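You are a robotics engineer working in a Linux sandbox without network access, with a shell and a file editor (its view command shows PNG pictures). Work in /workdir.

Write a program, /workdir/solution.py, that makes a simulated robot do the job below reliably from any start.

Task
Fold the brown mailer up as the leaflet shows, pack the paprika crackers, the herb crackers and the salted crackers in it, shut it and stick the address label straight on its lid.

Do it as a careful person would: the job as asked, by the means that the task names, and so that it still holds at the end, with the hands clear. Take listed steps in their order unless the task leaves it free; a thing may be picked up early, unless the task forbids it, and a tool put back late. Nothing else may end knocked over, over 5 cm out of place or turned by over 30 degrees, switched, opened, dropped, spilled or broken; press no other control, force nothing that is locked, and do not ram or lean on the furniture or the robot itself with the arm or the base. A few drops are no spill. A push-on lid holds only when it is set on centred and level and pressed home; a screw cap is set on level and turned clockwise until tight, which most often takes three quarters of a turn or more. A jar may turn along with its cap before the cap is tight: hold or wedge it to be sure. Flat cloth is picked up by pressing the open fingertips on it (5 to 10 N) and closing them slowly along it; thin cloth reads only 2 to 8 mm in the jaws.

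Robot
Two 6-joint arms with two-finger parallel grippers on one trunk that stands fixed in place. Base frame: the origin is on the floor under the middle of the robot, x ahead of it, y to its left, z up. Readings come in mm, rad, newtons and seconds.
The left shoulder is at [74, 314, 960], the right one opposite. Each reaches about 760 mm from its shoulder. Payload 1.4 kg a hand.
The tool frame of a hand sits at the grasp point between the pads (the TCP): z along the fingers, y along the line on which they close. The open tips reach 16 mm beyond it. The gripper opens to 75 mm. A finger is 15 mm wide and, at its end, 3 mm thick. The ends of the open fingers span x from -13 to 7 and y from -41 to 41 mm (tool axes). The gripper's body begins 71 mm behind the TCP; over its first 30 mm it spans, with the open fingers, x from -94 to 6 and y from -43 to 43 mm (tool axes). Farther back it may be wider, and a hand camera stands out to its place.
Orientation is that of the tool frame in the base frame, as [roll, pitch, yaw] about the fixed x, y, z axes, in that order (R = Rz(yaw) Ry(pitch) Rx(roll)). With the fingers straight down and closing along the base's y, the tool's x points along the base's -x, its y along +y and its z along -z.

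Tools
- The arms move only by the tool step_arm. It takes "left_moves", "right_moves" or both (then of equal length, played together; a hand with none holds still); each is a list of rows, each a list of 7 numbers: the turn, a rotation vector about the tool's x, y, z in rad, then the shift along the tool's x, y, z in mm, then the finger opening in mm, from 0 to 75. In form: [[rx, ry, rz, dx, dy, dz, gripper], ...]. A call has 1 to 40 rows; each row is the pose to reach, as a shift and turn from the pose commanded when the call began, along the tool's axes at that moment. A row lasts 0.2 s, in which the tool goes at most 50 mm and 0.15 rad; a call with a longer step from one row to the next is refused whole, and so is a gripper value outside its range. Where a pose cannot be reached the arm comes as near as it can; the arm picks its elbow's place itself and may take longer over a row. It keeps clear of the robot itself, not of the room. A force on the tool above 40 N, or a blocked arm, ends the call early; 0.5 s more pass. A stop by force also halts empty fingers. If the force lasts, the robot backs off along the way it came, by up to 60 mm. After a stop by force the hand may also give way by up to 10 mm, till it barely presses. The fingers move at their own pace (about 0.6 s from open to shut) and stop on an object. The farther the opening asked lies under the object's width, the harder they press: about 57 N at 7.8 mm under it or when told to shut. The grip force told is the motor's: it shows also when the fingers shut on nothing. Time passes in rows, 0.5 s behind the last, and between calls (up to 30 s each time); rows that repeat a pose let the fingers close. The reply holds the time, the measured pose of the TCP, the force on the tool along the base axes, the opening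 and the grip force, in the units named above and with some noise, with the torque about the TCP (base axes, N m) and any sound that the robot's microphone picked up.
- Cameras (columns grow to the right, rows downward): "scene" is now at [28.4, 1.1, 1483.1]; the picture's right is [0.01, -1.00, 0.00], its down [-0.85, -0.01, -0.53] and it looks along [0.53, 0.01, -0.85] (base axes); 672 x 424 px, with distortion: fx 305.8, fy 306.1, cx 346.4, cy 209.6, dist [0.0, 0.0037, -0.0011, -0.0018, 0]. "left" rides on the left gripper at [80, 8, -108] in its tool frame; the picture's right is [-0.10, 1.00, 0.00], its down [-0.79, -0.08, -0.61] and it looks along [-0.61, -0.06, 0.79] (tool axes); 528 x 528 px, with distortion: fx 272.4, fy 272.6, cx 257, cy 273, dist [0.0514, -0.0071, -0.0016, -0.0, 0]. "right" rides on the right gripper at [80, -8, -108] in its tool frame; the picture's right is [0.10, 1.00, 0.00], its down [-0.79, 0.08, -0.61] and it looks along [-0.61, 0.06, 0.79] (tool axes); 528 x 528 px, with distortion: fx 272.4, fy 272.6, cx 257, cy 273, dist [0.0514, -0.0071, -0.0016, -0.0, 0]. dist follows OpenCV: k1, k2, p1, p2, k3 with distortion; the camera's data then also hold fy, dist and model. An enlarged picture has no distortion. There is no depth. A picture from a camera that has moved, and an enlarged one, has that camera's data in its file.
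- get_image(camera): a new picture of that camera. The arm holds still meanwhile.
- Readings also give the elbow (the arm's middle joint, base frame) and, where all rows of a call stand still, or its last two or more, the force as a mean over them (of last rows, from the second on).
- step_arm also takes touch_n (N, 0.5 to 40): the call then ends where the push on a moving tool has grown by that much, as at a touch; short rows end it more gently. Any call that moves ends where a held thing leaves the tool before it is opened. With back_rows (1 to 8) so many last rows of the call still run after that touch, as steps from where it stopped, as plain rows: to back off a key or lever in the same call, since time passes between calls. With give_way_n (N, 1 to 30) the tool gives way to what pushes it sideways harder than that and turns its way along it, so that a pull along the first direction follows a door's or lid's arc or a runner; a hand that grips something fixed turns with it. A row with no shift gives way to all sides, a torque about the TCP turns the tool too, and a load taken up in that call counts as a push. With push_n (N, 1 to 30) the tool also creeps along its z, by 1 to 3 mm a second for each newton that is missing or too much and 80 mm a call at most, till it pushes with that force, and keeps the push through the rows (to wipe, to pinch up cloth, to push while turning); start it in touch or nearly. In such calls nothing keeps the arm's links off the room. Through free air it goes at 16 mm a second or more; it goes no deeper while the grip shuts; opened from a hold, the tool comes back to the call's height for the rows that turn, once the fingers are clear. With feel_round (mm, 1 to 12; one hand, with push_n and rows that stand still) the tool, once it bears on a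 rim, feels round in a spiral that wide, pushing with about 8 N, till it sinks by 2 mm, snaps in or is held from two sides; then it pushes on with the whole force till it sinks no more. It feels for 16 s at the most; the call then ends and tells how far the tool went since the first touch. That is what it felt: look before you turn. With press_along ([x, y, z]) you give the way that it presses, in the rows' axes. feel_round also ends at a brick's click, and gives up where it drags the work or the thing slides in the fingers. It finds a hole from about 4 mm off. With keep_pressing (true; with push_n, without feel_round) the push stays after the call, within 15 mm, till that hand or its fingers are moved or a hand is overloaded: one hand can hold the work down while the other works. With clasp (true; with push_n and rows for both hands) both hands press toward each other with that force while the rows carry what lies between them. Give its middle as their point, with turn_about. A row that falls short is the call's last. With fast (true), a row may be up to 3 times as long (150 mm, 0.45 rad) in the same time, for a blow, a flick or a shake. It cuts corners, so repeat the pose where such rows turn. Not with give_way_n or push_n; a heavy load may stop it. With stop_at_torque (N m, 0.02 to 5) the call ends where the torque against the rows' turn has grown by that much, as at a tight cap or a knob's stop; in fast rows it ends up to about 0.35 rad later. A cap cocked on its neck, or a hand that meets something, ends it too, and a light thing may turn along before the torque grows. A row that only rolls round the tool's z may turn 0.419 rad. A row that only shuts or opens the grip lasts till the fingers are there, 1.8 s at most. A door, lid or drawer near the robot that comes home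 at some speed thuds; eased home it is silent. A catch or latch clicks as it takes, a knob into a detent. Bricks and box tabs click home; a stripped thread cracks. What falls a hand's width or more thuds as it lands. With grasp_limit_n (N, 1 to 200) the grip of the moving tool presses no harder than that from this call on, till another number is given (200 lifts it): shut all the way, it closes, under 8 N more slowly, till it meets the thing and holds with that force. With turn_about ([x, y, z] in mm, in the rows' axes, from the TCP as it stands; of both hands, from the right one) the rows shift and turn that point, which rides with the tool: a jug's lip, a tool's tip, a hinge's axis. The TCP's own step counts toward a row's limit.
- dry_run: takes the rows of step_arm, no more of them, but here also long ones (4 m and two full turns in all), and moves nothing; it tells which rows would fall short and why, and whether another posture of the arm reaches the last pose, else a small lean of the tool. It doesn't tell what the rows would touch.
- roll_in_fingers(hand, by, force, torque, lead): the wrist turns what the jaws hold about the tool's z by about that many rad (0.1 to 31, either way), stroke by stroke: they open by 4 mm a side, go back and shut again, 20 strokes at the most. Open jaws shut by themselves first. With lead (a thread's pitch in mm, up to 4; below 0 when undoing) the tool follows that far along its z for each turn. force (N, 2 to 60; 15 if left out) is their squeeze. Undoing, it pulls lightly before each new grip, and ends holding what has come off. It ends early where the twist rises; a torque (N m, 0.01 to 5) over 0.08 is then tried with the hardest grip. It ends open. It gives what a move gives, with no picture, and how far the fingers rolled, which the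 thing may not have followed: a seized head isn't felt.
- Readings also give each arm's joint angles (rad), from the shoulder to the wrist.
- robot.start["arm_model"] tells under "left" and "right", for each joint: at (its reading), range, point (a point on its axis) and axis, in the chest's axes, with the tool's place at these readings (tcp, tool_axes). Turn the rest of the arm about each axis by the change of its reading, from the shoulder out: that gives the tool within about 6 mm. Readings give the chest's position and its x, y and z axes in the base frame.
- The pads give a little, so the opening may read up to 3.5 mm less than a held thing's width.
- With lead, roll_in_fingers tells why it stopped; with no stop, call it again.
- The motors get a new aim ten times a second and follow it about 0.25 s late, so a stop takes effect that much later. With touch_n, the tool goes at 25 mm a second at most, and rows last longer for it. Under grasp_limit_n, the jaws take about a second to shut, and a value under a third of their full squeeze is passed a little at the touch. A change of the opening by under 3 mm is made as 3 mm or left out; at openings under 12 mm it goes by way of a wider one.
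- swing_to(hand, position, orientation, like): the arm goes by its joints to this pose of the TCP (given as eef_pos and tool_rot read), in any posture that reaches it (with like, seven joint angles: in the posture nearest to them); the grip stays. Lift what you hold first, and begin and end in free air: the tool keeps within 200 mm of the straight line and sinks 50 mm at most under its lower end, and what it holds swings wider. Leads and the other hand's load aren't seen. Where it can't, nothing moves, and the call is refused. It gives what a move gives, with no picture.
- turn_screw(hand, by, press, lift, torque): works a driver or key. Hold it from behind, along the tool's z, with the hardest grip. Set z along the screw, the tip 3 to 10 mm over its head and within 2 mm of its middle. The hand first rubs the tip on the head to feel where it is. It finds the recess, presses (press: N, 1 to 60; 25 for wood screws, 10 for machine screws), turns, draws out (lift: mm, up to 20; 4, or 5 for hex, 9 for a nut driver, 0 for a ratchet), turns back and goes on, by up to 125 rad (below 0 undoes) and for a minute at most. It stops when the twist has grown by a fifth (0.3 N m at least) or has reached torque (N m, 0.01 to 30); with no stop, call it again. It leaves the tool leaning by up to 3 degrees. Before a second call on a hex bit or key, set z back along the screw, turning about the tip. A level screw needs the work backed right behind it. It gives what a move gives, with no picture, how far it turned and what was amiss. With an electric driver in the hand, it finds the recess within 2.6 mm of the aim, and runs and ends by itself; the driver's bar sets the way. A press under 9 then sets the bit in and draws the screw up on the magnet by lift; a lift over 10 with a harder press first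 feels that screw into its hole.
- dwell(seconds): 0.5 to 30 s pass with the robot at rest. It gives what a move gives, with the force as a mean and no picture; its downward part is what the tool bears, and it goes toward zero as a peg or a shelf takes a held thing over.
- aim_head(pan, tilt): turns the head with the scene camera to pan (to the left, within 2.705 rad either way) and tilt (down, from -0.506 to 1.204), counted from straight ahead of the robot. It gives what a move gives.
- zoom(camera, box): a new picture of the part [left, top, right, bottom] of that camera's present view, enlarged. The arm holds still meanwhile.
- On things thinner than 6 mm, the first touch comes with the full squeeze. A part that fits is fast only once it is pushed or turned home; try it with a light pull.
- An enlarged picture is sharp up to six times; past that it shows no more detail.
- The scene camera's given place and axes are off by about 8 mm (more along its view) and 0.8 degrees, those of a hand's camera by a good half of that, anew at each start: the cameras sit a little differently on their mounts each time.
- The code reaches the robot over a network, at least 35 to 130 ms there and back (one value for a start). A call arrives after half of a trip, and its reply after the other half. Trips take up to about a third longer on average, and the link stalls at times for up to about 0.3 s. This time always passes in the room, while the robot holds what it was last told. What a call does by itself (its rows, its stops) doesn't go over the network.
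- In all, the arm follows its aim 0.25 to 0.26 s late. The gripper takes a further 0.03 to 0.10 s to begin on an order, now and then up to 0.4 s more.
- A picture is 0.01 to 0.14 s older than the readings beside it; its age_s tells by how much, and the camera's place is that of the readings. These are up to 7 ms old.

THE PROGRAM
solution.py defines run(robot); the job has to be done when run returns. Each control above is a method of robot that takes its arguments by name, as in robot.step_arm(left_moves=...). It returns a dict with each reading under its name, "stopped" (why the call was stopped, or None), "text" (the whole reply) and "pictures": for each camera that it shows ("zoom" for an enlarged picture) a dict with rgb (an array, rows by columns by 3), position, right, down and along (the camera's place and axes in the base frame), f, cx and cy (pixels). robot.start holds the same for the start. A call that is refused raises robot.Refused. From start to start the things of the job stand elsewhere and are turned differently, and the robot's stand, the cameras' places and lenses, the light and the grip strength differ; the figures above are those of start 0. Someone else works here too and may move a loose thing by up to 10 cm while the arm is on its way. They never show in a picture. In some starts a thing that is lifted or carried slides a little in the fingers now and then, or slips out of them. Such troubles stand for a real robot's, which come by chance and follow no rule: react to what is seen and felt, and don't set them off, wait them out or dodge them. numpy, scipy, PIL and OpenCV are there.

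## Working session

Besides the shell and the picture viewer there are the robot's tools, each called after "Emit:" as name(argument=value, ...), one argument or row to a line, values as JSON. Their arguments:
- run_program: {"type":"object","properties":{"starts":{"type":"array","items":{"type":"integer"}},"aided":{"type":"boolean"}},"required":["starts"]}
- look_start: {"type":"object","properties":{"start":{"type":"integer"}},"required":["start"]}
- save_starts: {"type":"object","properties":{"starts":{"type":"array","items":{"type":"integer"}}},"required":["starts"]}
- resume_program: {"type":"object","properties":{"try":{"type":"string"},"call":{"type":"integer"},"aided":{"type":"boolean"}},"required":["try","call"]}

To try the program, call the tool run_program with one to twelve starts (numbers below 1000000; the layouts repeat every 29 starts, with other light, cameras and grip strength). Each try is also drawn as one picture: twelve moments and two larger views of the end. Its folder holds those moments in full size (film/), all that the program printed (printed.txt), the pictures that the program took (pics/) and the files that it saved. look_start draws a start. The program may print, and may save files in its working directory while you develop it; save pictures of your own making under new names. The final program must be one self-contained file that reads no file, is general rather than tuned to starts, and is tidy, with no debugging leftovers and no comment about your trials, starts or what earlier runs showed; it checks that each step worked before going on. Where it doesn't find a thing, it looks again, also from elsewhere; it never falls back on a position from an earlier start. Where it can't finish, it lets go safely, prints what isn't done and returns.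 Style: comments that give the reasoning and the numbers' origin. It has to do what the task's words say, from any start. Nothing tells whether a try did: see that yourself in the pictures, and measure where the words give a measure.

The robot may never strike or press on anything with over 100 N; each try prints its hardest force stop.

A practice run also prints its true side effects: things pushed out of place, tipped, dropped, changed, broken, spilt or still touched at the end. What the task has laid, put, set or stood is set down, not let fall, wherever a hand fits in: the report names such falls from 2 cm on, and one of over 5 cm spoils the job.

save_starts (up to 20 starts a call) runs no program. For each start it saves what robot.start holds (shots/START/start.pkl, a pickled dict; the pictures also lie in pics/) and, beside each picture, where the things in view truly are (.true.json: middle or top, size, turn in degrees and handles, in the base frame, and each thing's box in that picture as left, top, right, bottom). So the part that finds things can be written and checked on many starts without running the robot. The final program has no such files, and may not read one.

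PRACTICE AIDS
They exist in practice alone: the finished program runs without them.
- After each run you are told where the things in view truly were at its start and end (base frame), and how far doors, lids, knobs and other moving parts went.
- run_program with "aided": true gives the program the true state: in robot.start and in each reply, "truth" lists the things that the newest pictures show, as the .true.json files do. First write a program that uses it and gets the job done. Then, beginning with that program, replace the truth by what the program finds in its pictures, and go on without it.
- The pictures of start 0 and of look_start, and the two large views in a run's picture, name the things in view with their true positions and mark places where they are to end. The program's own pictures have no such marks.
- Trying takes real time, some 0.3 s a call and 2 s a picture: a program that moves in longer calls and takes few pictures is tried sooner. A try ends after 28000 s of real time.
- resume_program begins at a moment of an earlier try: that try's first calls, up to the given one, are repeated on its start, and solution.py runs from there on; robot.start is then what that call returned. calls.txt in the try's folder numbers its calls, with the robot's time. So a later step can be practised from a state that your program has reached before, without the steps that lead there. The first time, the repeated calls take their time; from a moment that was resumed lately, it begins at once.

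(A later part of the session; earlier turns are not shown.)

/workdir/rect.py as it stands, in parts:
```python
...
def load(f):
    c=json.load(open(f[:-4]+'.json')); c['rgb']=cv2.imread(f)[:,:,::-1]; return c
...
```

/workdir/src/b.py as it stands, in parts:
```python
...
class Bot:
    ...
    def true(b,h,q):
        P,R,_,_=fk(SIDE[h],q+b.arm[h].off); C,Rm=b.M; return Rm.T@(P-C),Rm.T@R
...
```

```bash
cd /workdir; sed -n 150,280p src/st.py; for e in e30 e21 e22 e24 e28; do echo "#### $e"; cat src/$e.py; done
```

```text
    K=lambda y,z,tilt,out=102: die(s,P(y,z),tilt,(out-y)/np.cos(np.radians(tilt)),(0,0,-2))
    b.go(**{h:[K(54,46,8,106),K(59,36,5,104),K(65,26,2)]},v=5,tag='down')
    b.go(**{h:[K(y,z,0) for y,z in ((69,22),(73,20),(77,19))]},v=5,tag='close'); show(b,h)
def seat(b,h):
    s=SIDE[h]; P=lambda y,z: np.array([-5,s*y,z])
    b.go(**{h:[at(P(94,15),g=0)]*8},tag='shut'); show(b,h)
    b.go(**{h:[at(P(94,17),g=7)]*4},tag='7'); show(b,h)
    for z,F in ((13,12),(10,16),(8,20)):
        b.go(**{h:[at(P(94,z),F=[0,0,-F])]*3},v=3,tag='drag%d'%F); show(b,h)
    b.go(**{h:[at(P(94,14))]*3},v=3,tag='rest'); b.go(**{h:[at(g=14)]*3+[at(g=36)]*3+[at(P(94,85))]},tag='open'); show(b,h)
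    if b.ang[h[0]+'ow']<85 and not getattr(b,'fake',0): raise RuntimeError('sprang open')
    R=rot(Y,-15)@rot(Z,s*45)@DOWN; P=lambda z:[0,s*92,z]
    b.go(**{h:[at(P(80),R,0),at(P(68),R,0)]}); b.go(**{h:press(P(59),20)+[at(F=[0,0,-20])]*3},v=3,tag='press'); b.go(**{h:[at(P(62))]*2+[at(P(100))]},v=15,tag='off'); show(b,h)
def find(b,name):
    t=[t for t in b.truth if t['name'].startswith(name)][0]; return b.M[1].T@(np.array(t['centre'])-b.M[0]),b.M[1].T@rot(Z,t['yaw'])
def top(b,h):
    s=SIDE[h]; R=rot(Y,-15)@rot(Z,s*45)@DOWN; P=lambda z:[-10,s*93,z]
    b.go(**{h:[at(P(80),R,0),at(P(68),R,0)]}); b.go(**{h:press(P(59),17)+[at(F=[0,0,-17])]},v=3,tag='press'); b.go(**{h:[at(P(62))]*2+[at(P(100))]},v=15,tag='off')
def pack(b,name,y):
    h='left'; move(b,h); r=b.r.get_image(camera='scene'); b.n+=1; b.note(r); c,Rc=find(b,name); best=[]; G=rot(Y,-35)@DOWN; off=np.array([5,0,-2.])
    for k in (0,180):
        Rk=Rc@rot(Z,k); q,sl=reach(b,h,c+Rk@off,Rk@G); best.append((min(sl*200,gap(b,h,q,60,cloud(b.ang)) if 0 else handgap(c+Rk@off,Rk@G,60,cloud(b.ang)),roomgap(b,1,q,60)[0]+30,40)+Rk[0,0],k))
    Rk=Rc@rot(Z,max(best)[1]); P=c+Rk@off; R=Rk@G; log('pack',name,best)
    move(b,h,at(P+50*Z,R,62)); b.go(left=[at(P+12*Z),at(P)],v=15); b.go(left=[at(g=0)]*3,grasp_limit_n=12,tag='grip'); b.go(left=[at(P+90*Z)],tag='lift')
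    T=rot(X,np.sign(y)*7); P=np.array([4,y,11.8+2.5*abs(np.sign(y))])+T@off; R=T@G
    move(b,h,at(P+[-25,0,85],R)); b.go(left=[at(P+15*Z)],v=20); b.go(left=[at(P),at(F=[0,0,-1])],v=5,tag='set')
    b.go(left=[at(g=47)]*3+[at(P+60*Z-15*X),at(P+95*Z-40*X)],v=20,tag='left it')
def sweep(b,h,name,p,moment,r,top=160,near=(0,40,30)):
    s=SIDE[h]; ang=dict(b.ang)
    def tip(be,off=4.5):
        R,t=fold({**ang,name:be})[name]; return R@[*p,-off]+t
    def pts(be):
        A={**ang,name:be}; R,t=fold(A)[name]; return np.vstack([cloud(A,skip=(name,)),(CLOUD[name]+[0,0,10])@R.T+t])
    BE=[0,15,40,65,90,115,135,150,top,130,100]; near=np.array(near)*[1,s,1]
    st=[(tip(0,22)+near,0,pts(0)),(tip(0,20),0,pts(0))]+[(tip(be),0,pts(be)) for be in BE]+[(tip(88,18),0,pts(80)),(tip(88,18)+near-20*X,0,pts(80))]
    K=[0,0,0,1,1,1,1,1,1,1,1.2,.4,0,0,0]; N=[fold({**ang,name:be})[name][0][:,2] for be in [0,0]+BE+[0,0]]
    W=[at(x[0],R,0,k*n*moment/r) for x,R,k,n in zip(st,route(b,h,st),K,N)]
    move(b,h,W[0]); b.go(**{h:W[1:2]},v=15); b.go(**{h:W[2:7]},v=12,tag='90'); b.go(**{h:W[7:11]+W[10:11]},v=12,tag='top'); b.go(**{h:W[11:]},v=20,tag='away'); b.ang[name]=80
def lidframe(phi,tau):
    p,t=np.radians([phi,tau]); u=np.array([-np.cos(p),0,np.sin(p)]); n=np.array([np.sin(p),0,np.cos(p)])
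    return np.array([56.5,0,59.4])+109.2*u,u,n,u*np.cos(t)-n*np.sin(t),u*np.sin(t)+n*np.cos(t)
def shut(b,h,var=1,y=0):
    o=other(h)
    def one(phi,t,a=14,gap=0,f=1.8):
        K,u,n,_,_=lidframe(phi,80); R=rot(Y,-t)@rot(Z,var*90)@DOWN; m=rot(Y,-t)@X
        return at(K-a*u+(1.4+gap+a*np.tan(np.radians(max(0,t+phi-90))))*n-37.5*m+y*Y,R,75,-f*n-min(f,2)*1.8*np.sin(np.radians(phi))*u)
    def V(phi,tau,a=30,c=28,f=2.2):
        K,u,n,d,m=lidframe(phi,tau); A=K-a*u+1.4*n; B=K+c*d+1.4*m; j=A-B; t=np.degrees(np.arctan2(j[2],j[0]))
        return at((A+B)/2+y*Y,rot(Y,-t)@rot(Z,var*90)@DOWN,np.linalg.norm(j),-f*n-.5*f*Z)
    move(b,h,moved(one(90,40,gap=5,f=0),np.eye(3),t=65*Z)); b.go(**{h:[one(90,40,gap=8,f=0),one(90,40,f=0)]},v=15)
    b.go(**{h:[one(p,t,a) for p,t,a in ((80,38,14),(68,30,14))]},v=10,tag='68'); b.look('68',half=150)
    b.go(**{h:[one(p,t,a) for p,t,a in ((56,22,18),(46,12,25))]},v=10,tag='46'); b.look('46',cam=h)
    b.go(**{h:[V(44,85),V(42,105),V(38,114)]},v=8,tag='V'); b.look('V',cam=h)
    b.go(**{h:[V(32,114),V(26,113),V(20,110)]},v=6,tag='in'); b.look('in',cam=h)
    b.go(**{h:[one(20,25,28,f=3),one(10,22,25,f=4),one(0,22,22,f=6),one(0,22,22,f=9)]},v=6,tag='shut'); b.look('shut',cam=h)
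    b.go(**{h:[one(0,22,22,f=0),one(0,22,22,gap=70,f=0)]},v=10,tag='off'); b.look('off',half=150)
def sd(a): return np.sin(np.radians(a))
def cd(a): return np.cos(np.radians(a))
UP=dict(fw=90,bw=90)
def on(h,name,ang,u,y,lam,g=0,back=0,off=0,F=(0,0,0)):
    s=SIDE[h]; R,t=fold({**UP,**ang})[name]; d=R@[cd(lam),s*sd(lam),0]
    return at(R@[114.5+u,s*y,off]+t+back*d,frame(-d,-s*R[:,2]),g,F)
def need(b,h,lo,hi):
    if not getattr(b,'fake',0) and not lo<b.last[h+'_grip_width']<hi: raise RuntimeError('grip '+h)
def flap(b,h,y=42,r=30,lam=42):
    o=other(h); s=SIDE[h]; G=lambda **k: on(o,'l',{},42,70,68,**k)
    def T(tool,tau=None,g=0,back=0,f=0,r=r):
        w=on(h,'tf',{'tf':tool},109.2+r,y,lam,g,back)
        if tau is None: return w
        n=fold({**UP,'tf':tool})['tf'][0][:,2]; R,t=fold({**UP,'tf':tau})['tf']
        return at(R@[223.7+r,s*y,-1.4]+t+n*g/2-back*w[1][:,2],w[1],g,f*R[:,2])
    move(b,o,G(g=36,back=80)); move(b,h,T(0,g=30,back=55))
    b.go(**{o:[G(g=36)]+[G()]*3+[G(F=[0,0,-5])],h:[T(0,g=30)]*3+[T(0)]*3},v=20,tag='hold'); need(b,h,1.5,4); need(b,o,1.5,4)
    b.go(**{h:[T(t) for t in (20,40,58,74)]},w=.13,tag='twist'); b.look('twist',cam=h)
    b.go(**{h:[T(74,76,16,f=4),T(72,88,36,f=6),T(68,105,50,f=6),T(62,125,56,f=6),T(55,145,56,f=6),T(52,160,56,f=6),T(52,160,56,f=6)]},v=8,tag='over'); b.look('over',cam=h)
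    b.go(**{h:[T(58,130,56,f=2),T(66,100,50),T(70,70,36),T(70,68,30,back=50)]},v=15,tag='off'); b.look('off',half=150); b.go(**{o:[G()]+[G(g=30)]*2}); b.ang['tf']=max(b.ang['tf'],75*getattr(b,'fake',0))
    if b.ang['tf']<55: raise RuntimeError('flap')
def wings(b,top=93):
    W=lambda h,t,**k: on(h,h[0]+'lw',{h[0]+'lw':t},52,110,72,**k); B=lambda f: {h:f(h) for h in SIDE}
    b.go(**B(lambda h:[W(h,0,g=30)]+[W(h,0)]*3),v=15,tag='grip'); need(b,'left',1.5,4); need(b,'right',1.5,4)
    b.go(**B(lambda h:[W(h,t,F=[0,0,-1.5]) for t in np.linspace(0,top,8)[1:]]),w=.13,tag='twist')
    b.go(**B(lambda h:[W(h,t) for t in (80,65,52)]+[W(h,52,g=24)]*2+[W(h,52,g=24,back=45)]),w=.13,tag='back'); b.ang.update(llw=50,rlw=50)
    D=lambda h,y,g=36,f=0,l=0,**k: on(h,'l',{'l':l},50,y,74,g,off=g/2-8.5 if g>17 else 0,F=[0,-SIDE[h]*f,0],**k)
    b.go(**B(lambda h:[W(h,25,g=30,back=60),D(h,140),D(h,112,f=1),D(h,85,f=3.5),D(h,64,f=2)]),v=15,w=.13,tag='die')
    b.go(**B(lambda h:[D(h,64,18,f=1)]*2+[D(h,64,0)]*3),tag='squeeze'); b.ang.update(llw=170,rlw=170); b.look('squeeze',half=150); need(b,'left',3.5,20)
    return D
def corner(s,phi,tau,a,c,N1=1.,N2=0.,y=0,lean=25,gap=0,var=1):
    K,u,n,d,m=lidframe(phi,tau); A=K-a*u+1.4*n; B=K+c*d+1.4*m; j=A-B; t=max(6,np.degrees(np.arctan2(j[2],j[0])))
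    R=rot(Y,-t)@rot(X,-s*lean)@rot(Z,var*90)@DOWN
    return at(B+np.linalg.norm(j)/2*(rot(Y,-t)@X)+s*y*Y-gap*R[:,2],R,np.linalg.norm(j),-N1*n-N2*m)
def tuck(b,h,D,t0=37,phi=37,**k):
    o=other(h); s=SIDE[h]
    b.go(**{h:[D(h,64,24)]*2+[D(h,90,30),D(h,150,30)]},v=20,tag='leave'); b.ang[h[0]+'lw']=85; b.look('left',half=150)
    def low(l,f=5,w=None):
        p=D(o,64,0,l=l); F=np.array([0,0,-f]); hinge=np.array([56.5,0,59.4]); M=-.18*Y-np.cross(p[0]-hinge,F)*Y/1000
        if w is not None: F=F-w[3][:3]*[1,0,.5]; M=-.18*Y-(np.cross(p[0]-hinge,F)+np.cross(w[0]-hinge,w[3][:3]))*Y/1000
        return at(*p[:3],F,M)
    b.go(**{o:[low(l) for l in np.linspace(5,90-phi,6)]},tag='lower'); b.ang['l']=90-phi
    V=lambda *a,**j: corner(s,*a,y=15,**k,**j)
    move(b,h,V(phi,t0,22,42,0,gap=45)); b.go(**{h:[V(phi,t0,22,42,0,gap=6)]},v=20)
    W=[V(phi,*x) for x in ((t0,22,42,1,0),(t0+8,22,42,1.5,2),(55,22,42,1.5,3),(65,23,41,1.5,3.5),(75,24,40,1.5,4),(85,26,39,1.5,4),(95,28,37,2,3),(105,30,35,2,2))]
    b.go(**{h:W,o:[low(90-phi,5,w) for w in W]},v=8,tag='V'); b.look('V',cam=h)
    if b.ang['tf']<85 and not getattr(b,'fake',0): raise RuntimeError('V')
    b.go(**{h:[V(phi,105,30,35,1.8)],o:[D(o,64,0,l=90-phi)]}); b.go(**{o:[D(o,64,16,l=90-phi)]*2+[D(o,90,16,l=90-phi),D(o,150,16,l=90-phi)]},v=15,tag='out')
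    b.go(**{h:[V(34,112,30,33,1.8),V(27,112,30,30,2),V(19,110,30,28,2)]},v=5,tag='in'); b.look('in',cam=h)
    def one(phi,t,a,g=75,gap=0,f=0):
        K,u,n,_,_=lidframe(phi,80); R=rot(Y,-t)@rot(X,-s*k.get('lean',25))@rot(Z,k.get('var',1)*90)@DOWN
        return at(K-a*u+(1.4+gap)*n-g/2*(rot(Y,-t)@X)+s*15*Y,R,g,-f*n)
    b.go(**{h:[one(19,25,28,55,f=3),one(10,22,25,f=4),one(0,22,22,f=6),one(0,22,22,f=9)]},v=6,tag='shut'); b.look('shut',cam=h)
    b.go(**{h:[one(0,22,22),one(0,22,22,gap=70)]},v=12,tag='off'); b.look('off',cam=h)
def stop(s,gap=0,f=0,z=42,y=0): return at([61+3+gap,s*y,z],rot(Y,-8)@rot(X,-s*48)@rot(Z,-s*90)@DOWN,0,[-f,0,0])
def knee(b,h,y=10):
    o=other(h); s=SIDE[h]; t0=b.ang['tf']; p0=90-b.ang['l']
    def V(phi,tau,a,c,F,**k): w=corner(s,phi,tau,a,c,y=y,lean=15,**k); return at(*w[:3],[F[0],0,-F[1]])
    move(b,h,V(p0,t0,24,40,(0,0),gap=40)); b.go(**{h:[V(p0,t0,24,40,(0,0),gap=4)]},v=20)
    b.go(**{h:[V(p0,t0,24,40,(0,1)),V(50,t0+8,24,40,(0,2)),V(38,t0+12,24,40,(0,2))]},v=8,tag='down'); b.look('down',cam=h); b.ang['l']=52
    move(b,o,stop(-s,25,y=-y)); b.go(**{o:[stop(-s,2,y=-y)]},v=10)
    XX=((37,80,25,39,(1,2)),(36,92,27,38,(2.5,2)),(35,102,30,37,(3.5,1.5)),(35,110,32,36,(4.5,1.5)))
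    b.go(**{h:[V(*x) for x in XX],o:[stop(-s,0,x[4][0],y=-y) for x in XX]},v=5,tag='fold'); b.look('fold',cam=h)
    XX=((29,110,32,34,(4.5,2)),(24,110,32,30,(4.5,2)),(19,108,30,25,(4,2.5)))
    b.go(**{h:[V(*x) for x in XX],o:[stop(-s,0,x[4][0],y=-y) for x in XX]},v=5,tag='in'); b.look('in',cam=h)
    def one(phi,t,a,g=75,gap=0,f=0):
        K,u,n,_,_=lidframe(phi,80); R=rot(Y,-t)@rot(X,-s*15)@rot(Z,90)@DOWN
        return at(K-a*u+(1.4+gap)*n-g/2*(rot(Y,-t)@X)+s*y*Y,R,g,-f*n)
    b.go(**{h:[V(19,108,30,25,(0,2.5)),one(19,25,28,55,f=3),one(10,22,25,f=4),one(0,22,22,f=6),one(0,22,22,f=9)],o:[stop(-s,0,y=-y)]*2+[stop(-s,15,y=-y)]},v=6,tag='shut'); b.look('shut',cam=h)
    b.go(**{h:[one(0,22,22),one(0,22,22,gap=70)]},v=12,tag='off'); b.look('off',cam=h)
#### e30
def wingpose(h,th,be,g=0,back=0,l=0,f=0,m=0,down=0,psi=15):
    w=on(h,h[0]+'lw',{'bw':th,'l':l,h[0]+'lw':be},56,100,90-psi,g,back); return at(*w[:3],f*wallax(1,th)[2]-down*Z,-m*Y)
def raise_back(b,h):
    o=other(h); s=SIDE[h]; C,Rm=b.M; E=Rm.T@[b.edge-C[0],0,0]; tip=lambda w,a: moved(w,rot(Rm.T@Y,-a),E)
    R=rot(Y,22)@rot(X,s*15)@rot(Z,s*90)@DOWN; S=lambda a,up=0: at(tip(at([-98,-s*30,2.8],R),a)[0]+up*Z,R,0,[0,0,-1.2*(a>0)])
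    W=lambda *a,**k: wingpose(h,*a,**k); hinge=wallax(1,0)[0]; front=np.array([-114,0,0.])
    move(b,h,tip(W(0,28,60,back=60),22)); move(b,o,S(0,40)); b.go(**{o:[S(0,8)]},v=15); b.go(**{o:[S(0),S(11),S(21)]},v=5,tag='seesaw')
    b.go(**{h:[tip(W(0,28,60),22)]+[tip(W(0,28),22)]*4},v=20,tag='grip'); need(b,h,1.5,4); b.look('grip',half=260)
    b.go(**{o:[S(15,15),S(0,60)]},v=20,tag='off')
    H=np.array([0,-s*25,3.]); RH=rot(Y,-18)@rot(X,s*25)@rot(Z,s*90)@DOWN; up=lambda w,p: moved(w,rot(Y,-p),front)
    H2=np.array([-12,-s*178,3.]); R2=rot(X,s*22)@rot(Z,s*90)@DOWN
    CR=((60,25),(88,10),(110,-3),(132,-12)); F=lambda p,**k: moved(holdpose(o,20,y=60,lean=38,side=-12,**k),rot(Y,p),hinge)
    to=best_place(b,[(h,up(W(0,28),15))]+[(h,W(*x)) for x in ((35,28),(24,28))+CR]+[(o,F(36,g=56,back=60)),(o,F(36)),(o,at(H2,R2,64))],dict(bw=20),range(-20,21,5)); P,R=b.aim(o); P=b.M[0]+b.M[1]@P; b.place(*to)
    b.go(**{h:[up(W(0,28),15)],o:[at(b.M[1].T@(P-b.M[0])+40*Z),at(H+80*Z,RH)]},v=20,tag='carry'); b.look('carry',half=260)
    b.go(**{o:[at(H+38*Z)]},v=15)
    b.go(**{o:[at(up(at(H,RH),p)[0],F=[0,0,-f]) for p,f in ((12,1),(8,3),(4,4),(0,5),(0,9),(0,13))],h:[up(W(th,28,f=f,m=.08*f),p) for p,th,f in ((15,0,0),(10,10,1),(5,21,1),(0,33,1))]},v=10,tag='hold'); b.look('hold',half=260)
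    def K(th,be,f=1.4,g=24,y=70,u=66):
        w=W(th,be); c,r,n=wallax(1,th); return at(c+(58+u)*r+s*y*Y+(g/2-1.4-(y-86)*0)*n,w[1],g,f*n)
    observe(b); b.go(**{h:[K(36,22,y=88),K(38,18)]},v=12,tag='loose'); b.look('loose',half=260)
    b.go(**{h:[K(60,14),K(90,8)]},tag='88'); b.look('88',half=260); b.go(**{h:[K(65,15,.5),K(42,22,0)]},tag='back')
    b.go(**{o:[at(b.aim(o)[0]),at(H+20*Z),at(H2+20*Z,R2,64),at(H2+8*Z)]},tag='shift'); b.go(**{o:press(H2,15)},v=4,tag='hold')
    b.go(**{h:[K(65,15,.7,u=72),K(90,5,u=76),K(115,-3,u=76),K(139,-8,u=76)]},tag='top'); b.look('top',half=260)
    b.go(**{h:[K(115,-3,.7),K(90,8,.3),K(60,20,0,36,y=105)]},tag='back'); b.go(**{o:[at(H2),at(H2+50*Z,g=56)]},v=20,tag='off'); observe(b)
    t0=b.ang['bw'] if not getattr(b,'fake',0) else 62
    b.go(**{h:[W(t0,20,36)]+[W(t0,20)]*3},tag='grip'); need(b,h,1.5,4); b.go(**{o:[at(H2+[-60,0,120])]})
    b.go(**{h:[W(*x,down=1) for x in ((45,25),(t0-39,28))]},tag='tipped'); b.look('tipped',half=260)
    b.play({o:b.path(o,[at(*b.aim(o),56)],35,.1)}); b.swing(**{o:F(36,g=56,back=60)}); b.go(**{o:[F(36,g=56)]},v=20); b.look('fork',half=260); b.go(**{o:[F(36)]*4},tag='grip'); need(b,o,1.5,4)
    b.go(**{h:[W(t0-39,28,24)]*2+[W(t0-39,28,24,back=70)]},v=25,tag='loose'); b.ang.update(bw=24); move(b,h); b.ang.update(bw=62)
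def raise_front(b,h,y=60,lean=38,top=134):
    hinge=wallax(1,0)[0]; W=lambda p,th,**k: moved(holdpose(h,th,y=y,lean=lean,**k),rot(Y,p),hinge); H=lambda th,**k: W(0,th,**k)
    b.go(**{h:[W(p,th,M=[0,.2,0]) for p,th in ((30,30),(20,45),(10,62),(0,80))]},v=20,tag='lower'); b.look('lower',half=260)
    carry(b,h,best_place(b,[(h,H(th)) for th in (80,110,top)],dict(fw=80,bw=62),range(-50,51,5)))
    b.go(**{h:[H(th,F=[0,0,-2.5],M=[0,.2,0]) for th in np.linspace(90,top,5)]},tag='crank'); b.look('crank',half=260)
    b.go(**{h:[H(th) for th in np.linspace(top,76,5)[1:]]},tag='back'); b.go(**{h:[H(76,g=30)]*3},tag='open'); b.look('end',half=260)
def run(robot):
    b=bot5(robot); b.resume('075_start5',7)
    raise_back(b,'left'); raise_front(b,'right'); log(b.ang)
#### e21
def run(robot):
    b=bot5(robot); b.resume('060_start5',115)
    b.go(left=[at(F=[0,0,0])]); move(b,'right'); carry(b,'left',(378,-15,0)); observe(b)
    lift_flap(b,'right'); b.go(left=[holdpose('left',85)]); carry(b,'left',(350,-62,-5)); let_go(b,'left'); move(b,'left'); observe(b)
    take_lid(b,'right'); observe(b); twist_over(b,'left'); seat(b,'left')
    anchor(b,'left'); let_go(b,'right',80,60); move(b,'right'); carry(b,'left',(370,0,0)); bear(b,'left'); observe(b)
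    roll2(b,'right'); seat(b,'right'); move(b,'right'); observe(b); log(b.ang)
#### e22
def label(robot):
    b=bot5(robot); b.place(450,-120,0); h='right'; move(b,h); move(b,'left'); b.note(b.r.get_image(camera='scene')); b.n+=1
    c,Rc=find(b,'address'); Rc=Rc@rot(Z,90); R=Rc@rot(Y,30)@frame(X,Z); P=c+Rc@[-25,0,0]; del b.things['label']; b.things['feeder']=(np.array([492,-450,777.]),rot(Z,0),np.array([60,60,37]))
    def see(tag,c):
        b.look(tag,c=c,half=90); log('  ',[(t['centre'],t['yaw'],t['tilt'],t['foot_top_z']) for t in b.truth if 'label' in t['name']])
    see('a',c); move(b,h,at(P-50*R[:,2],R,30)); b.go(right=[at(P)],v=10,tag='in'); see('in',c); b.look('in',cam=h)
    b.go(right=[at(g=0)]*4,tag='grip'); see('grip',c); b.look('grip',cam=h)
    b.go(right=[at(P+[-3,0,12]),at(P+[-5,0,30])],v=5,tag='peel'); see('peel',c); b.look('peel',cam=h)
    b.go(right=[at(P+[-5,0,90])],v=15,tag='up'); see('up',c+[0,0,70]); b.look('up',cam=h)
    R=rot(Y,30)@frame(X,Z); Q=np.array([-5,-20,3.]); move(b,h,at(Q+[5,0,70],R)); b.look('over',cam=h); see('over',Q+[25,0,40])
    b.go(right=[at(Q+[8,0,36])],v=8,tag='36'); see('36',Q+[25,0,0])
    b.go(right=[at(Q+[4,0,20]),at(Q+[1,0,6])],v=4,tag='6'); see('6',Q+[25,0,0]); b.look('6',cam=h)
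    RL=rot(X,-50)@rot(Y,-5)@rot(Z,-90)@DOWN; T=Q+[46,14,0]
    move(b,'left',at(T+[0,20,50],RL,0)); b.go(left=[at(T+10*Z)],v=15); b.go(left=press(T,10),v=3,tag='press'); b.look('press',cam=h)
    b.go(right=[at(g=8)]*3,tag='open'); b.look('open',cam=h); b.go(right=[at(Q+[-10,0,8])],v=4,tag='-10'); b.look('m10',cam=h); b.go(right=[at(Q+[-35,0,12])],v=5,tag='-35'); b.look('m35',cam=h)
    b.go(left=[at(T),at(T+[0,20,60])],v=10); b.look('end',cam=h); move(b,'left'); move(b,h); see('end',Q+[25,0,0])
def run(robot):
    if robot.start['time']<100 and not os.environ.get('A'): return label(robot)
    b=bot5(robot); b.resume('063_start5',182); P=lambda z: np.array([-5,-94,z])
    b.go(right=[at(P(14))]*3,left=[at(F=[0,0,-5])],v=3,tag='rest'); b.go(right=[at(g=14)]*2+[at(g=36)]*2+[at(P(85))],tag='open'); top(b,'right'); move(b,'right')
    b.go(left=[at(F=[0,0,0])]); carry(b,'left',(372,-55,-3)); b.go(left=[at(g=36)]*3+[sidepose(1,90,36)]); b.ang.update(fw=88,bw=88,low=90,row=90,lwt=90,rwt=90,liw=90,riw=90,lfe=90,lbe=90,rfe=90,rbe=90); move(b,'left'); observe(b)
    for name,y in (('salted',0),('herb',-49),('paprika',49)): pack(b,name,y)
    move(b,'left'); observe(b); b.look('packed',half=130); b.go(left=[at(g=20)],grasp_limit_n=200)
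    take_lid(b,'right'); observe(b)
    sweep(b,'left','tf',(260,25),170,36,near=(0,10,45)); sweep(b,'left','llw',(178,121),105,35,top=165)
    take_wall(b,'left',y=30,lean=25,hh=36); let_go(b,'right',80,60); bear(b,'left'); move(b,'right'); observe(b)
    sweep(b,'right','rlw',(178,-121),105,35,top=170); let_go(b,'left',70); move(b,'left'); observe(b); b.look('wings',half=150)
    shut(b,'right',var=1); move(b,'right'); observe(b); log(b.ang)
import os
#### e24
def run(robot):
    b=bot5(robot); b.resume('068_start5',250); b.ang.update(tf=37,l=0,llw=60,rlw=170)
    D=lambda h,y,g=36,f=0,l=0,**k: on(h,'l',{'l':l},50,y,74,g,off=g/2-8.5 if g>17 else 0,F=[0,-SIDE[h]*f,0],**k)
    w=D('right',64,0); b.go(right=[at(w[0]+[0,-10,0],w[1],0,[0,0,-6])]*3,left=[D('left',140,36)],v=15,tag='back'); observe(b)
    b.go(left=[D('left',140),D('left',112,f=1),D('left',85,f=3.5),D('left',60,f=3)],v=12,tag='die')
    b.go(left=[D('left',60,18,f=1)]*2+[D('left',60,0)]*3,tag='squeeze'); b.ang.update(llw=170); b.look('squeeze',half=150); need(b,'left',3.5,20)
    b.place(400,-10,0); b.go(left=[D('left',60,0)],right=[D('right',60,0)],v=15); observe(b)
    tuck(b,'right',D,var=1,lean=15); move(b,'left'); move(b,'right'); observe(b); log(b.ang)
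#### e28
def run(robot):
    b=bot5(robot); b.resume('072_start5',274); h='right'; o='left'
    P,R=b.aim(h); b.go(right=[at(P-60*R[:,2],R,60)],left=[at(F=[0,0,-4])],v=15,tag='back'); move(b,h)
    w=moved(at(*b.aim(o)),rot(Y,35),np.array([56.5,0,59.4])); P,R=w[:2]
    b.go(left=[w]); b.go(left=[at(P-12*X,g=36)]*3+[at(P-12*X-90*R[:,2])],v=15,tag='out'); b.ang.update(l=27,tf=55,llw=103); move(b,o); observe(b); log(b.ang)
    knee(b,h); move(b,h); move(b,o); b.look('end',half=150); log(b.ang)
```

```bash
cd /workdir; cat src/vis0.py; echo ------; cat cal1.py; echo ------; cat cal2.py; echo -----; cat fake.py; cat sh.sh lg.sh mont.py
```

```text
def mirror(pts): return [(x,-y) for x,y in pts]
HALF=[(-103.5,0),(-104.9,5.2),(-108.6,9),(-114,10.5),(-114,95.5),(-112,96),(-110.3,123.4),(-96.3,147.7),(-62.8,147.7),(-59.3,144.5),
      (-58,144.5),(-58,157.3),(-53.5,157.3),(-50.8,219.6),(-40.5,219.6),(-38.5,222.5),(-20,222.5),(-18,219.6),(18,219.6),(20,222.5),(38.5,222.5),(40.5,219.6),
      (50.8,219.6),(53.5,157.3),(58,157.3),(58,144.5),(59.3,144.5),(62.8,147.7),(96.3,147.7),(110.3,123.4),(112,96),(117,96),(119.5,99),(123.5,105),(131.3,113.3),(147.8,126.4),(163.5,136.1),(200.3,136.1),(217.2,87.7),
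      (223.7,87.7),(223.7,82.2),(254.5,82.2),(262.5,80.6),(269.3,76),(273.9,69.2),(275.5,61),(275.5,0)]
OUTLINE=np.array(HALF+mirror(HALF[-2:0:-1]))
def samples(poly,step):
    P=[];N=[]
    for a,b in zip(poly,np.roll(poly,-1,0)):
        L=np.linalg.norm(b-a)
        if L<7: continue
        n=max(1,int((L-4)/step)); d=(b-a)/L
        for k in range(n): P.append(a+d*(2+(L-4)*(k+.5)/n)); N.append([-d[1],d[0]])
    return np.array(P),np.array(N)
class View:
    def __init__(s,pic):
        s.rgb=pic['rgb']; s.P=np.array(pic['position'],float)
        s.R=Rotation.from_matrix(np.stack([pic['right'],pic['down'],pic['along']],1)).as_matrix()
        s.f=np.array([pic['f'],pic.get('fy',pic['f'])]); s.c=np.array([pic['cx'],pic['cy']]); s.dist=pic.get('dist')
    def px(s,d):
        z=np.maximum(d[...,2],1e-3); x=d[...,0]/z; y=d[...,1]/z
        if s.dist is not None:
            k1,k2,p1,p2,k3=s.dist; r2=np.minimum(x*x+y*y,3); g=1+k1*r2+k2*r2*r2+k3*r2**3
            x,y=x*g+2*p1*x*y+p2*(r2+2*x*x), y*g+p1*(r2+2*y*y)+2*p2*x*y
        return np.stack([x,y],-1)*s.f+s.c
    def proj(s,X,P=None,R=None):
        return s.px((X-(s.P if P is None else P))@(s.R if R is None else R))
def bil(im,uv):
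    sh=uv.shape[:-1]; u=uv.reshape(sh[0],-1,2).astype(np.float32)
    o=cv2.remap(im,u[...,0],u[...,1],cv2.INTER_LINEAR,borderMode=cv2.BORDER_CONSTANT,borderValue=np.nan)
    return o.reshape(sh+im.shape[2:])
------
import sys
exec(open('src/lib0.py').read()+open('src/lib1.py').read()+open('src/vis0.py').read())
from scipy.optimize import least_squares
SP,SN=samples(OUTLINE,6)
def cardness(rgb):
    f=cv2.GaussianBlur(rgb.astype(np.float32),(0,0),0.7)+4
    return np.log(f[...,0]/f[...,2]).astype(np.float32), np.log(f.sum(-1)/3).astype(np.float32)
def fit(v,P,R,prior=(30,8)):
    # P,R: camera in blank frame (top face z=0)
    c,l=cardness(v.rgb); P0,R0=P.copy(),R.copy()
    X=np.c_[SP,np.zeros(len(SP))]; N=np.c_[SN,np.zeros(len(SP))]
    for reach in (30,24,16,10,6,4,3,3):
        uv=v.proj(X,P,R); t=v.proj(X+np.c_[-SN[:,1],SN[:,0],0*SN[:,0]],P,R)-uv
        n=np.c_[-t[:,1],t[:,0]]; n/=np.linalg.norm(n,axis=1)[:,None]+1e-9
        n*=np.sign(((v.proj(X+N,P,R)-uv)*n).sum(1))[:,None]
        # side seen?
        side=((P-X)*N).sum(1)>0
        ss=np.arange(-reach-3,reach+3.01,0.5)
        g=uv[:,None]+ss[None,:,None]*n[:,None]
        C=bil(c,g); L=bil(l,g)
        w=4
        dC=C[:,:-2*w]-C[:,2*w:]; inside=L[:,:-2*w]
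        good=(np.nan_to_num(inside)>np.log(60))&(np.nan_to_num(L[:,2*w:])>inside-0.1)
        sc=np.where(good,np.nan_to_num(dC),0)*np.exp(-0.5*(ss[w:-w]/reach/1.2)**2)
        k=sc.argmax(1); ok=(sc.max(1)>0.2)&((X-P)@R[:,2]>20)&(k>0)&(k<sc.shape[1]-1)
        off=ss[w:-w][k]
        # subpixel: centroid of the luminance rise (bottom edge where the side shows)
        dl=np.nan_to_num(np.gradient(np.exp(L),axis=1)); dc=-np.nan_to_num(np.gradient(C,axis=1))
        win=np.abs(ss[None]-off[:,None])<=2.6
        wc=np.maximum(dc,0)**2*win; wl=np.maximum(dl,0)**2*win
        ww=np.where(side[:,None],wl,wc)
        off=(ww*ss).sum(1)/(ww.sum(1)+1e-9)
        tgt=uv+off[:,None]*n; ok&=ww.sum(1)>1e-6
        XX=X+np.where(side,-2.8,0)[:,None]*[0,0,1]
        def res(p):
            return np.r_[((v.proj(XX[ok],P+p[:3],rodr(p[3:]/200)@R)-tgt[ok])*n[ok]).sum(1),(P+p[:3]-P0)/prior[0],np.degrees(logr(rodr(p[3:]/200)@R@R0.T))/prior[1]]
        r=least_squares(res,np.zeros(6),loss='cauchy',f_scale=max(0.6,reach/5))
        P=P+r.x[:3]; R=rodr(r.x[3:]/200)@R
    e=r.fun[:-6]; 
    return P,R,e,tgt[ok],r.jac,ok
def truepose(start):
    d={t['name']:t for t in start['truth']}
    return d
if __name__=='__main__':
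    out=[]
    for run in sys.argv[1:]:
        st,log=pickle.load(open(run+'/cal.pkl','rb'))
        allt={}
        for h,r in log:
            for t in r['truth']: allt[t['name']]=t
        m=allt['brown mailer']; C=np.array(m['centre']); C[2]=742.8
        dd=np.array(allt['brown mailer left inner wall']['handles'][0])-allt['brown mailer right inner wall']['handles'][0]
        yaw=np.degrees(np.arctan2(-dd[0],dd[1])); Rm=rot([0,0,1],yaw)
        ims=[]
        for h,r in log:
            v=View(list(r['pictures'].values())[0])
            P,R,e,tg,J,ok=fit(v,Rm.T@(v.P-C),Rm.T@v.R)
            Pw=Rm@P+C; Rw=Rm@R
            sd=np.sqrt(np.diag(np.linalg.inv(J.T@J)))*0.5
            print(h,len(e),'inl %.2f rms %.2f'%((np.abs(e)<1).mean(),np.sqrt(np.mean(np.minimum(e**2,4)))),'dP',Pw-v.P,'dR',np.degrees(logr(Rw@v.R.T)),'sd',sd[:3])
            out.append(dict(st={k:v for k,v in st.items() if k!='pictures'},sv=None if h=='scene' else (View(st['pictures'][h]).P,View(st['pictures'][h]).R),run=run,h=h,q=r.get(h+'_joint angles'),P=Pw,R=Rw,Pr=v.P,Rr=v.R,n=len(e),inl=(np.abs(e)<1).mean(),J=J,Rm=Rm,model=st['arm_model'],tcp=r.get(h+'_eef_pos'),rot=r.get(h+'_tool_rot'),grip=r.get(h+'_grip_width')))
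            im=v.rgb[:,:,::-1].copy()
            uv=v.proj(np.c_[SP,0*SP[:,0]],P,R)
            for u in uv[np.abs(uv).max(1)<2000]: cv2.circle(im,(int(round(u[0])),int(round(u[1]))),1,(255,0,0),-1)
            ims.append(cv2.resize(im[:300],(440,250)))
        cv2.imwrite('pics/fit.png',np.vstack([np.hstack(ims[1+4*k:5+4*k]) for k in range(8)]))
    pickle.dump(out,open('calout.pkl','wb'))
------
exec(open('src/lib0.py').read()+open('src/lib1.py').read()+open('src/vis0.py').read())
from scipy.optimize import least_squares
np.set_printoptions(precision=2)
D=pickle.load(open('calout.pkl','rb'))
def grav(ch,q):
    P,R,pts,axs=ch.fk(q)
    com=[(pts[1]+pts[2])/2,(pts[2]+pts[3])/2,(pts[3]+pts[4])/2,pts[5],P+R@[-44,0,-85]]
    ms=[1.5,1.0,0.45,0.4,0.7]
    t=np.zeros(6)
    for j in range(1,6):
        for k in range(j-1,5): t[j]+=np.cross(com[k]-pts[j],[0,0,-9.81*ms[k]])@axs[j]/1000
    return t
for run in sorted(set(d['run'] for d in D)):
  for h in ('left','right'):
    ds=[d for d in D if d['run']==run and d['h']==h and d['inl']>0.93]
    ch=Chain(ds[0]['model'][h],np.array([0,0,960.]))
    for d in ds:
        R0=Rot.from_euler('xyz',d['st'][h+'_tool_rot']).as_matrix(); P0=np.array(d['st'][h+'_eef_pos'])
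        d['mP']=R0.T@(d['sv'][0]-P0); d['mR']=R0.T@d['sv'][1]
        d['Rt']=d['Rr']@d['mR'].T; d['Pt']=d['Pr']-d['Rt']@d['mP']
        d['q6'],e=ch.ik(d['Pt'],d['Rt'],[-0.6 if h=='left' else 0.6,1,1,0.8,1.57,0],200,0); d['g']=grav(ch,d['q6'])
        d['f']=ch.fk(d['q6'])
    print(run,h,len(ds),'fk vs read',np.mean([d['f'][0]-d['Pt'] for d in ds],0),np.std([d['f'][0]-d['Pt'] for d in ds],0),'mount',np.mean([d['mP'] for d in ds],0),np.std([d['mP'] for d in ds],0))
    for mode in (0,1,2):
        def res(p,raw=False):
            o=[]
            for d in ds:
                dq=np.radians(p[:6]+(p[12:18]*d['g'] if mode>=1 else 0)+(p[18:24]*np.tanh(d['g']/0.05) if mode>=2 else 0))
                P1,R1,_,_=ch.fk(d['q6']+dq); P0,R0=d['f'][:2]
                Rt=R1@R0.T@d['Rt']; Pt=d['Pt']+P1-P0
                Pc=Pt+Rt@(d['mP']+p[6:9]); Rc=Rt@rodr(np.radians(p[9:12]))@d['mR']
                e=np.r_[d['Rm'].T@(Pc-d['P']),200*d['Rm'].T@logr(Rc@d['R'].T)]
                if raw:
                    tip=Rt@([0,0,16]-d['mP'])
                    o.append(np.r_[Pc-d['P']+np.cross(logr(Rc@d['R'].T),tip),np.degrees(logr(Rc@d['R'].T))])
                else:
                    C=np.linalg.inv(d['J'].T@d['J'])*0.5**2+np.eye(6)*0.3**2
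                    o.append(np.linalg.solve(np.linalg.cholesky(C),e))
            if raw: return np.array(o)
            return np.r_[np.concatenate(o),p[:6]/3,p[6:9]/4,p[9:12]/0.6,p[12:18]/1,p[18:24]/1]
        r=least_squares(res,np.zeros(24))
        print('  mode',mode,'chi',np.sqrt(np.mean(r.fun**2)).round(2),'off',r.x[:6],'mount',r.x[6:12],'\n        sag',r.x[13:18],'back',r.x[19:],'tip rms',res(r.x,True).std(0))
-----
import sys,os,pickle,numpy as np,runpy
os.makedirs('/tmp/fk',exist_ok=True); os.chdir('/tmp/fk')
g=runpy.run_path('/workdir/solution.py'); G=g['run'].__globals__
import json,glob
TR=[t for t in json.load(open(glob.glob('/workdir/shots/5/pics/*scene*.true.json')[0]))['things'] if 'mailer' not in t['name']]
class Fake:
    Refused=Exception
    def __init__(s): s.start=pickle.load(open('/workdir/shots/%s/start.pkl'%(sys.argv[1] if len(sys.argv)>1 else 5),'rb'))
    def __getattr__(s,k): return lambda **kw: dict(s.start,text='',stopped=None,truth=TR,pictures=dict(s.start['pictures'],zoom=s.start['pictures']['scene']))
B=G['Bot']; B.fake=1; q0=B.q
B.q=lambda s,h: s.arm[h].qd if hasattr(s.arm[h],'qd') else q0(s,h)
B.look=lambda s,*a,**k: None
g['run'](Fake()); print('plan ok')
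d=$(ls -dt runs/* | head -1); echo $d; cat $d/log.txt | cut -c1-260; tail -3 $d/printed.txt; python3 mont.py pics/a.png ${1:-4} ${2:-480} $d/v*.png; date
for d in $(ls -dt runs/* | head -${1:-1} | sort); do echo $d; grep -v ^route $d/log.txt | cut -c1-220; tail -3 $d/printed.txt | cut -c1-200; done; date
import sys,glob
from PIL import Image, ImageDraw
out=sys.argv[1]; cols=int(sys.argv[2]); W=int(sys.argv[3]); fs=sys.argv[4:]
ims=[Image.open(f).convert('RGB') for f in fs]
H=max(int(im.height*W/im.width) for im in ims)
m=Image.new('RGB',(W*cols,H*((len(ims)+cols-1)//cols)))
for j,(f,im) in enumerate(zip(fs,ims)):
    im=im.resize((W,int(im.height*W/im.width)),Image.LANCZOS); ImageDraw.Draw(im).text((3,3),f.split('/')[-1][:-4],fill=(255,0,0))
    m.paste(im,((j%cols)*W,(j//cols)*H))
m.save(out)
```

```bash
cd /workdir; python3 mont.py pics/a.png 3 640 runs/060_start5/pics/{136,141,159}_zoom.png runs/063_start5/pics/{154,172,237}_zoom.png runs/066_start5/pics/{281,313}_zoom.png runs/074_start5/pics/356_zoom.png; ls runs/078_start5 runs/078_start5/pics | head -40
```

```text
runs/078_start5:
calls.txt
film
film.png
log.txt
pics
printed.txt
rec.pkl
solution.py
v013_grip.png
v016_carry.png
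v019_hold.png
v022_loose.png
v024_88.png
v029_top.png
v036_tipped.png

runs/078_start5/pics:
011_zoom.json
011_zoom.png
019_zoom.json
019_zoom.png
023_zoom.json
023_zoom.png
026_zoom.json
026_zoom.png
027_zoom.json
027_zoom.png
030_zoom.json
030_zoom.png
032_zoom.json
032_zoom.png
039_zoom.json
039_zoom.png
043_zoom.json
043_zoom.png
047_zoom.json
047_zoom.png
```

View /workdir/pics/a.png

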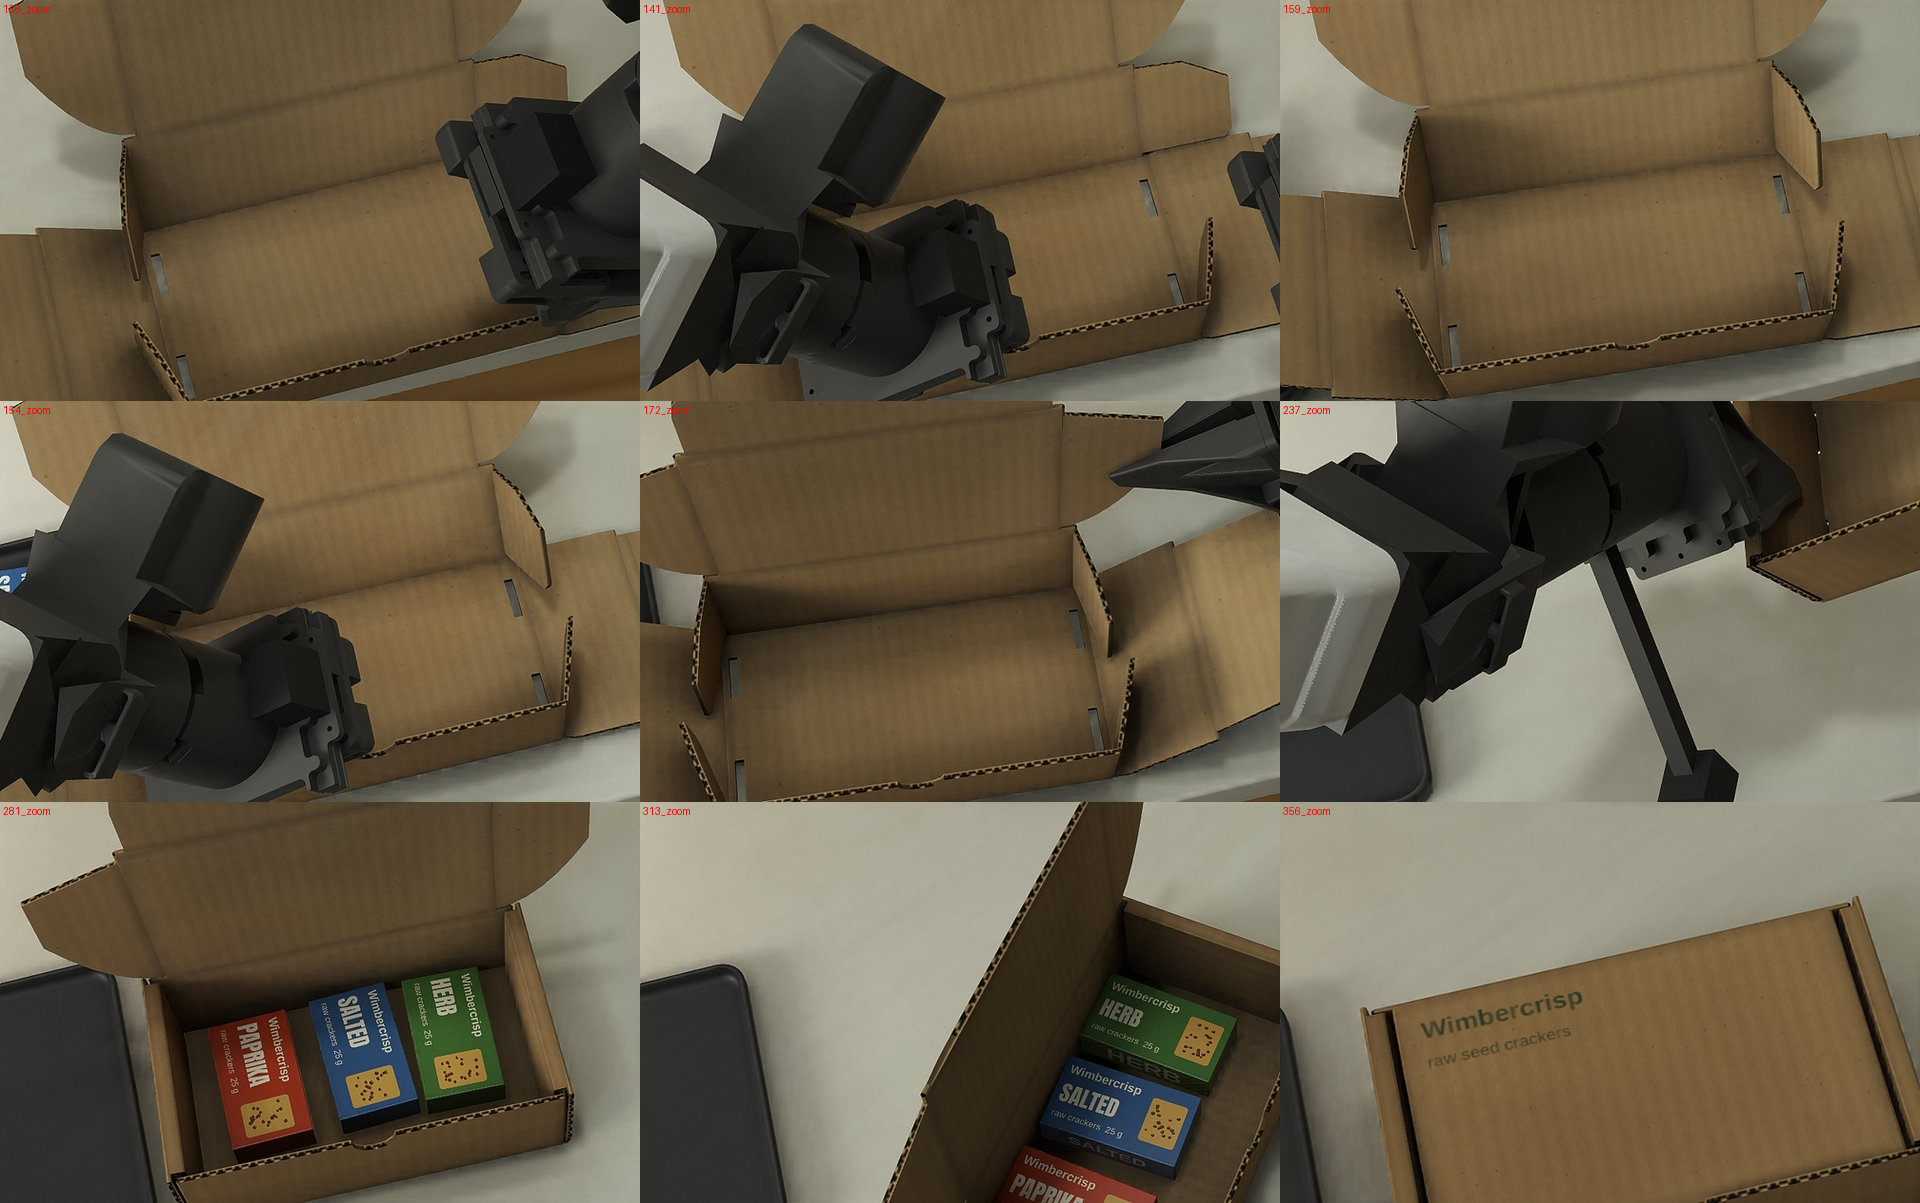

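```bash
cd /workdir; python3 mont.py pics/a.png 3 640 shots/{2,7,8,13,5,10}/pics/*scene.png; python3 - <<'E'
import pickle,numpy as np,json,glob
for s in range(15):
    d=pickle.load(open(f'shots/{s}/start.pkl','rb')); p=d['pictures']['scene']
    print(s,d['chest position'],np.round(p['position']),np.round(p['along'],2),round(p['f']),d['head pan, tilt'],np.round(d['left_eef_pos']),np.round(d['right_eef_pos']))
print([k for k in d if k!='text'])
for t in json.load(open(glob.glob('shots/2/pics/*scene*.true.json')[0]))['things']:
    if 'mailer ' not in t['name']: print({k:v for k,v in t.items() if k!='box'})
E
```

```text
0 [-0.0, -0.1, 960.0] [2.800e+01 1.000e+00 1.483e+03] [ 0.53  0.01 -0.85] 306 [0.014, 1.012] [282. 569. 959.] [ 258.  -87. 1006.]
1 [-0.0, -0.1, 960.0] [  24.   -7. 1479.] [ 0.48 -0.05 -0.87] 350 [-0.096, 1.063] [ 328.  218. 1001.] [ 317. -102.  986.]
2 [-0.1, 0.0, 960.2] [  29.   10. 1485.] [ 0.54  0.07 -0.84] 288 [0.136, 0.99] [ 178.  530. 1021.] [273.  -4. 958.]
3 [-0.0, -0.1, 960.0] [  28.   -5. 1482.] [ 0.52 -0.03 -0.85] 345 [-0.065, 1.019] [344. 192. 957.] [ 251. -105. 1012.]
4 [0.1, 0.1, 960.2] [  16.    3. 1472.] [ 0.39  0.02 -0.92] 275 [0.052, 1.171] [364. 348. 957.] [ 301. -393.  955.]
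5 [0.0, -0.1, 960.0] [  24.  -18. 1481.] [ 0.49 -0.12 -0.86] 344 [-0.248, 1.044] [266. 455. 995.] [ 350. -183.  957.]
6 [-0.1, -0.1, 960.0] [  31.  -10. 1486.] [ 0.56 -0.07 -0.82] 292 [-0.133, 0.967] [231. 607. 957.] [270. -28. 957.]
7 [0.1, 0.1, 960.0] [  32.  -21. 1490.] [ 0.59 -0.16 -0.79] 300 [-0.262, 0.916] [264. 458. 956.] [ 344. -195.  957.]
8 [0.1, 0.0, 959.8] [  17.   -7. 1473.] [ 0.4  -0.04 -0.92] 295 [-0.11, 1.159] [255. 474. 983.] [321. -89. 958.]
9 [-0.1, 0.0, 959.9] [  32.   -7. 1488.] [ 0.58 -0.05 -0.81] 301 [-0.087, 0.949] [306. 251. 992.] [ 291. -419.  956.]
10 [-0.1, 0.1, 960.1] [  22.    2. 1477.] [ 0.46  0.02 -0.89] 271 [0.033, 1.094] [ 276.  188. 1020.] [272. -27. 957.]
11 [0.0, 0.0, 960.0] [  29.  -19. 1486.] [ 0.54 -0.14 -0.83] 321 [-0.25, 0.976] [ 240.  489. 1025.] [ 317. -106.  957.]
12 [-0.2, 0.2, 959.8] [  29.    0. 1484.] [ 0.54  0.   -0.84] 339 [0.002, 0.998] [303. 255. 957.] [ 296. -407.  955.]
13 [-0.0, -0.1, 960.1] [  11.  -19. 1470.] [ 0.35 -0.11 -0.93] 278 [-0.318, 1.199] [263. 466. 994.] [ 350. -183.  957.]
14 [0.0, -0.0, 960.1] [  28.   19. 1486.] [ 0.54  0.14 -0.83] 284 [0.255, 0.979] [ 186.  525. 1004.] [273. -24. 957.]
['stopped', 'time', 'left_eef_pos', 'left_tool_rot', 'left_ft_force', 'left_moment', 'left_grip_width', 'left_finger_force', 'left_joint angles', 'left_elbow', 'right_eef_pos', 'right_tool_rot', 'right_ft_force', 'right_moment', 'right_grip_width', 'right_finger_force', 'right_joint angles', 'right_elbow', 'chest position', 'chest axes', 'head pan, tilt', 'pictures', 'arm_model']
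{'name': 'brown mailer', 'centre': [477.0, 116.0, 741.0], 'size': [196.0, 113.0, 3.0], 'yaw': -82.0, 'tilt': 0, 'foot_top_z': [740.0, 743.0]}
{'name': 'paprika crackers', 'centre': [440.0, 447.0, 753.0], 'size': [74.0, 42.0, 18.0], 'yaw': -80.0, 'tilt': 0, 'foot_top_z': [744.0, 762.0]}
{'name': 'herb crackers', 'centre': [515.0, 456.0, 753.0], 'size': [74.0, 42.0, 18.0], 'yaw': -87.0, 'tilt': 0, 'foot_top_z': [744.0, 762.0]}
{'name': 'salted crackers', 'centre': [589.0, 466.0, 753.0], 'size': [74.0, 42.0, 18.0], 'yaw': -81.0, 'tilt': 0, 'foot_top_z': [744.0, 762.0]}
{'name': 'address label', 'centre': [420.0, -218.0, 815.0], 'size': [60.0, 80.0, 0.0], 'yaw': -96.0, 'tilt': 0, 'foot_top_z': [814.0, 816.0]}
{'name': 'label feeder', 'centre': [462.0, -223.0, 777.0], 'size': [120.0, 118.0, 75.0], 'yaw': -96.0, 'tilt': 0, 'foot_top_z': [740.0, 815.0]}
```

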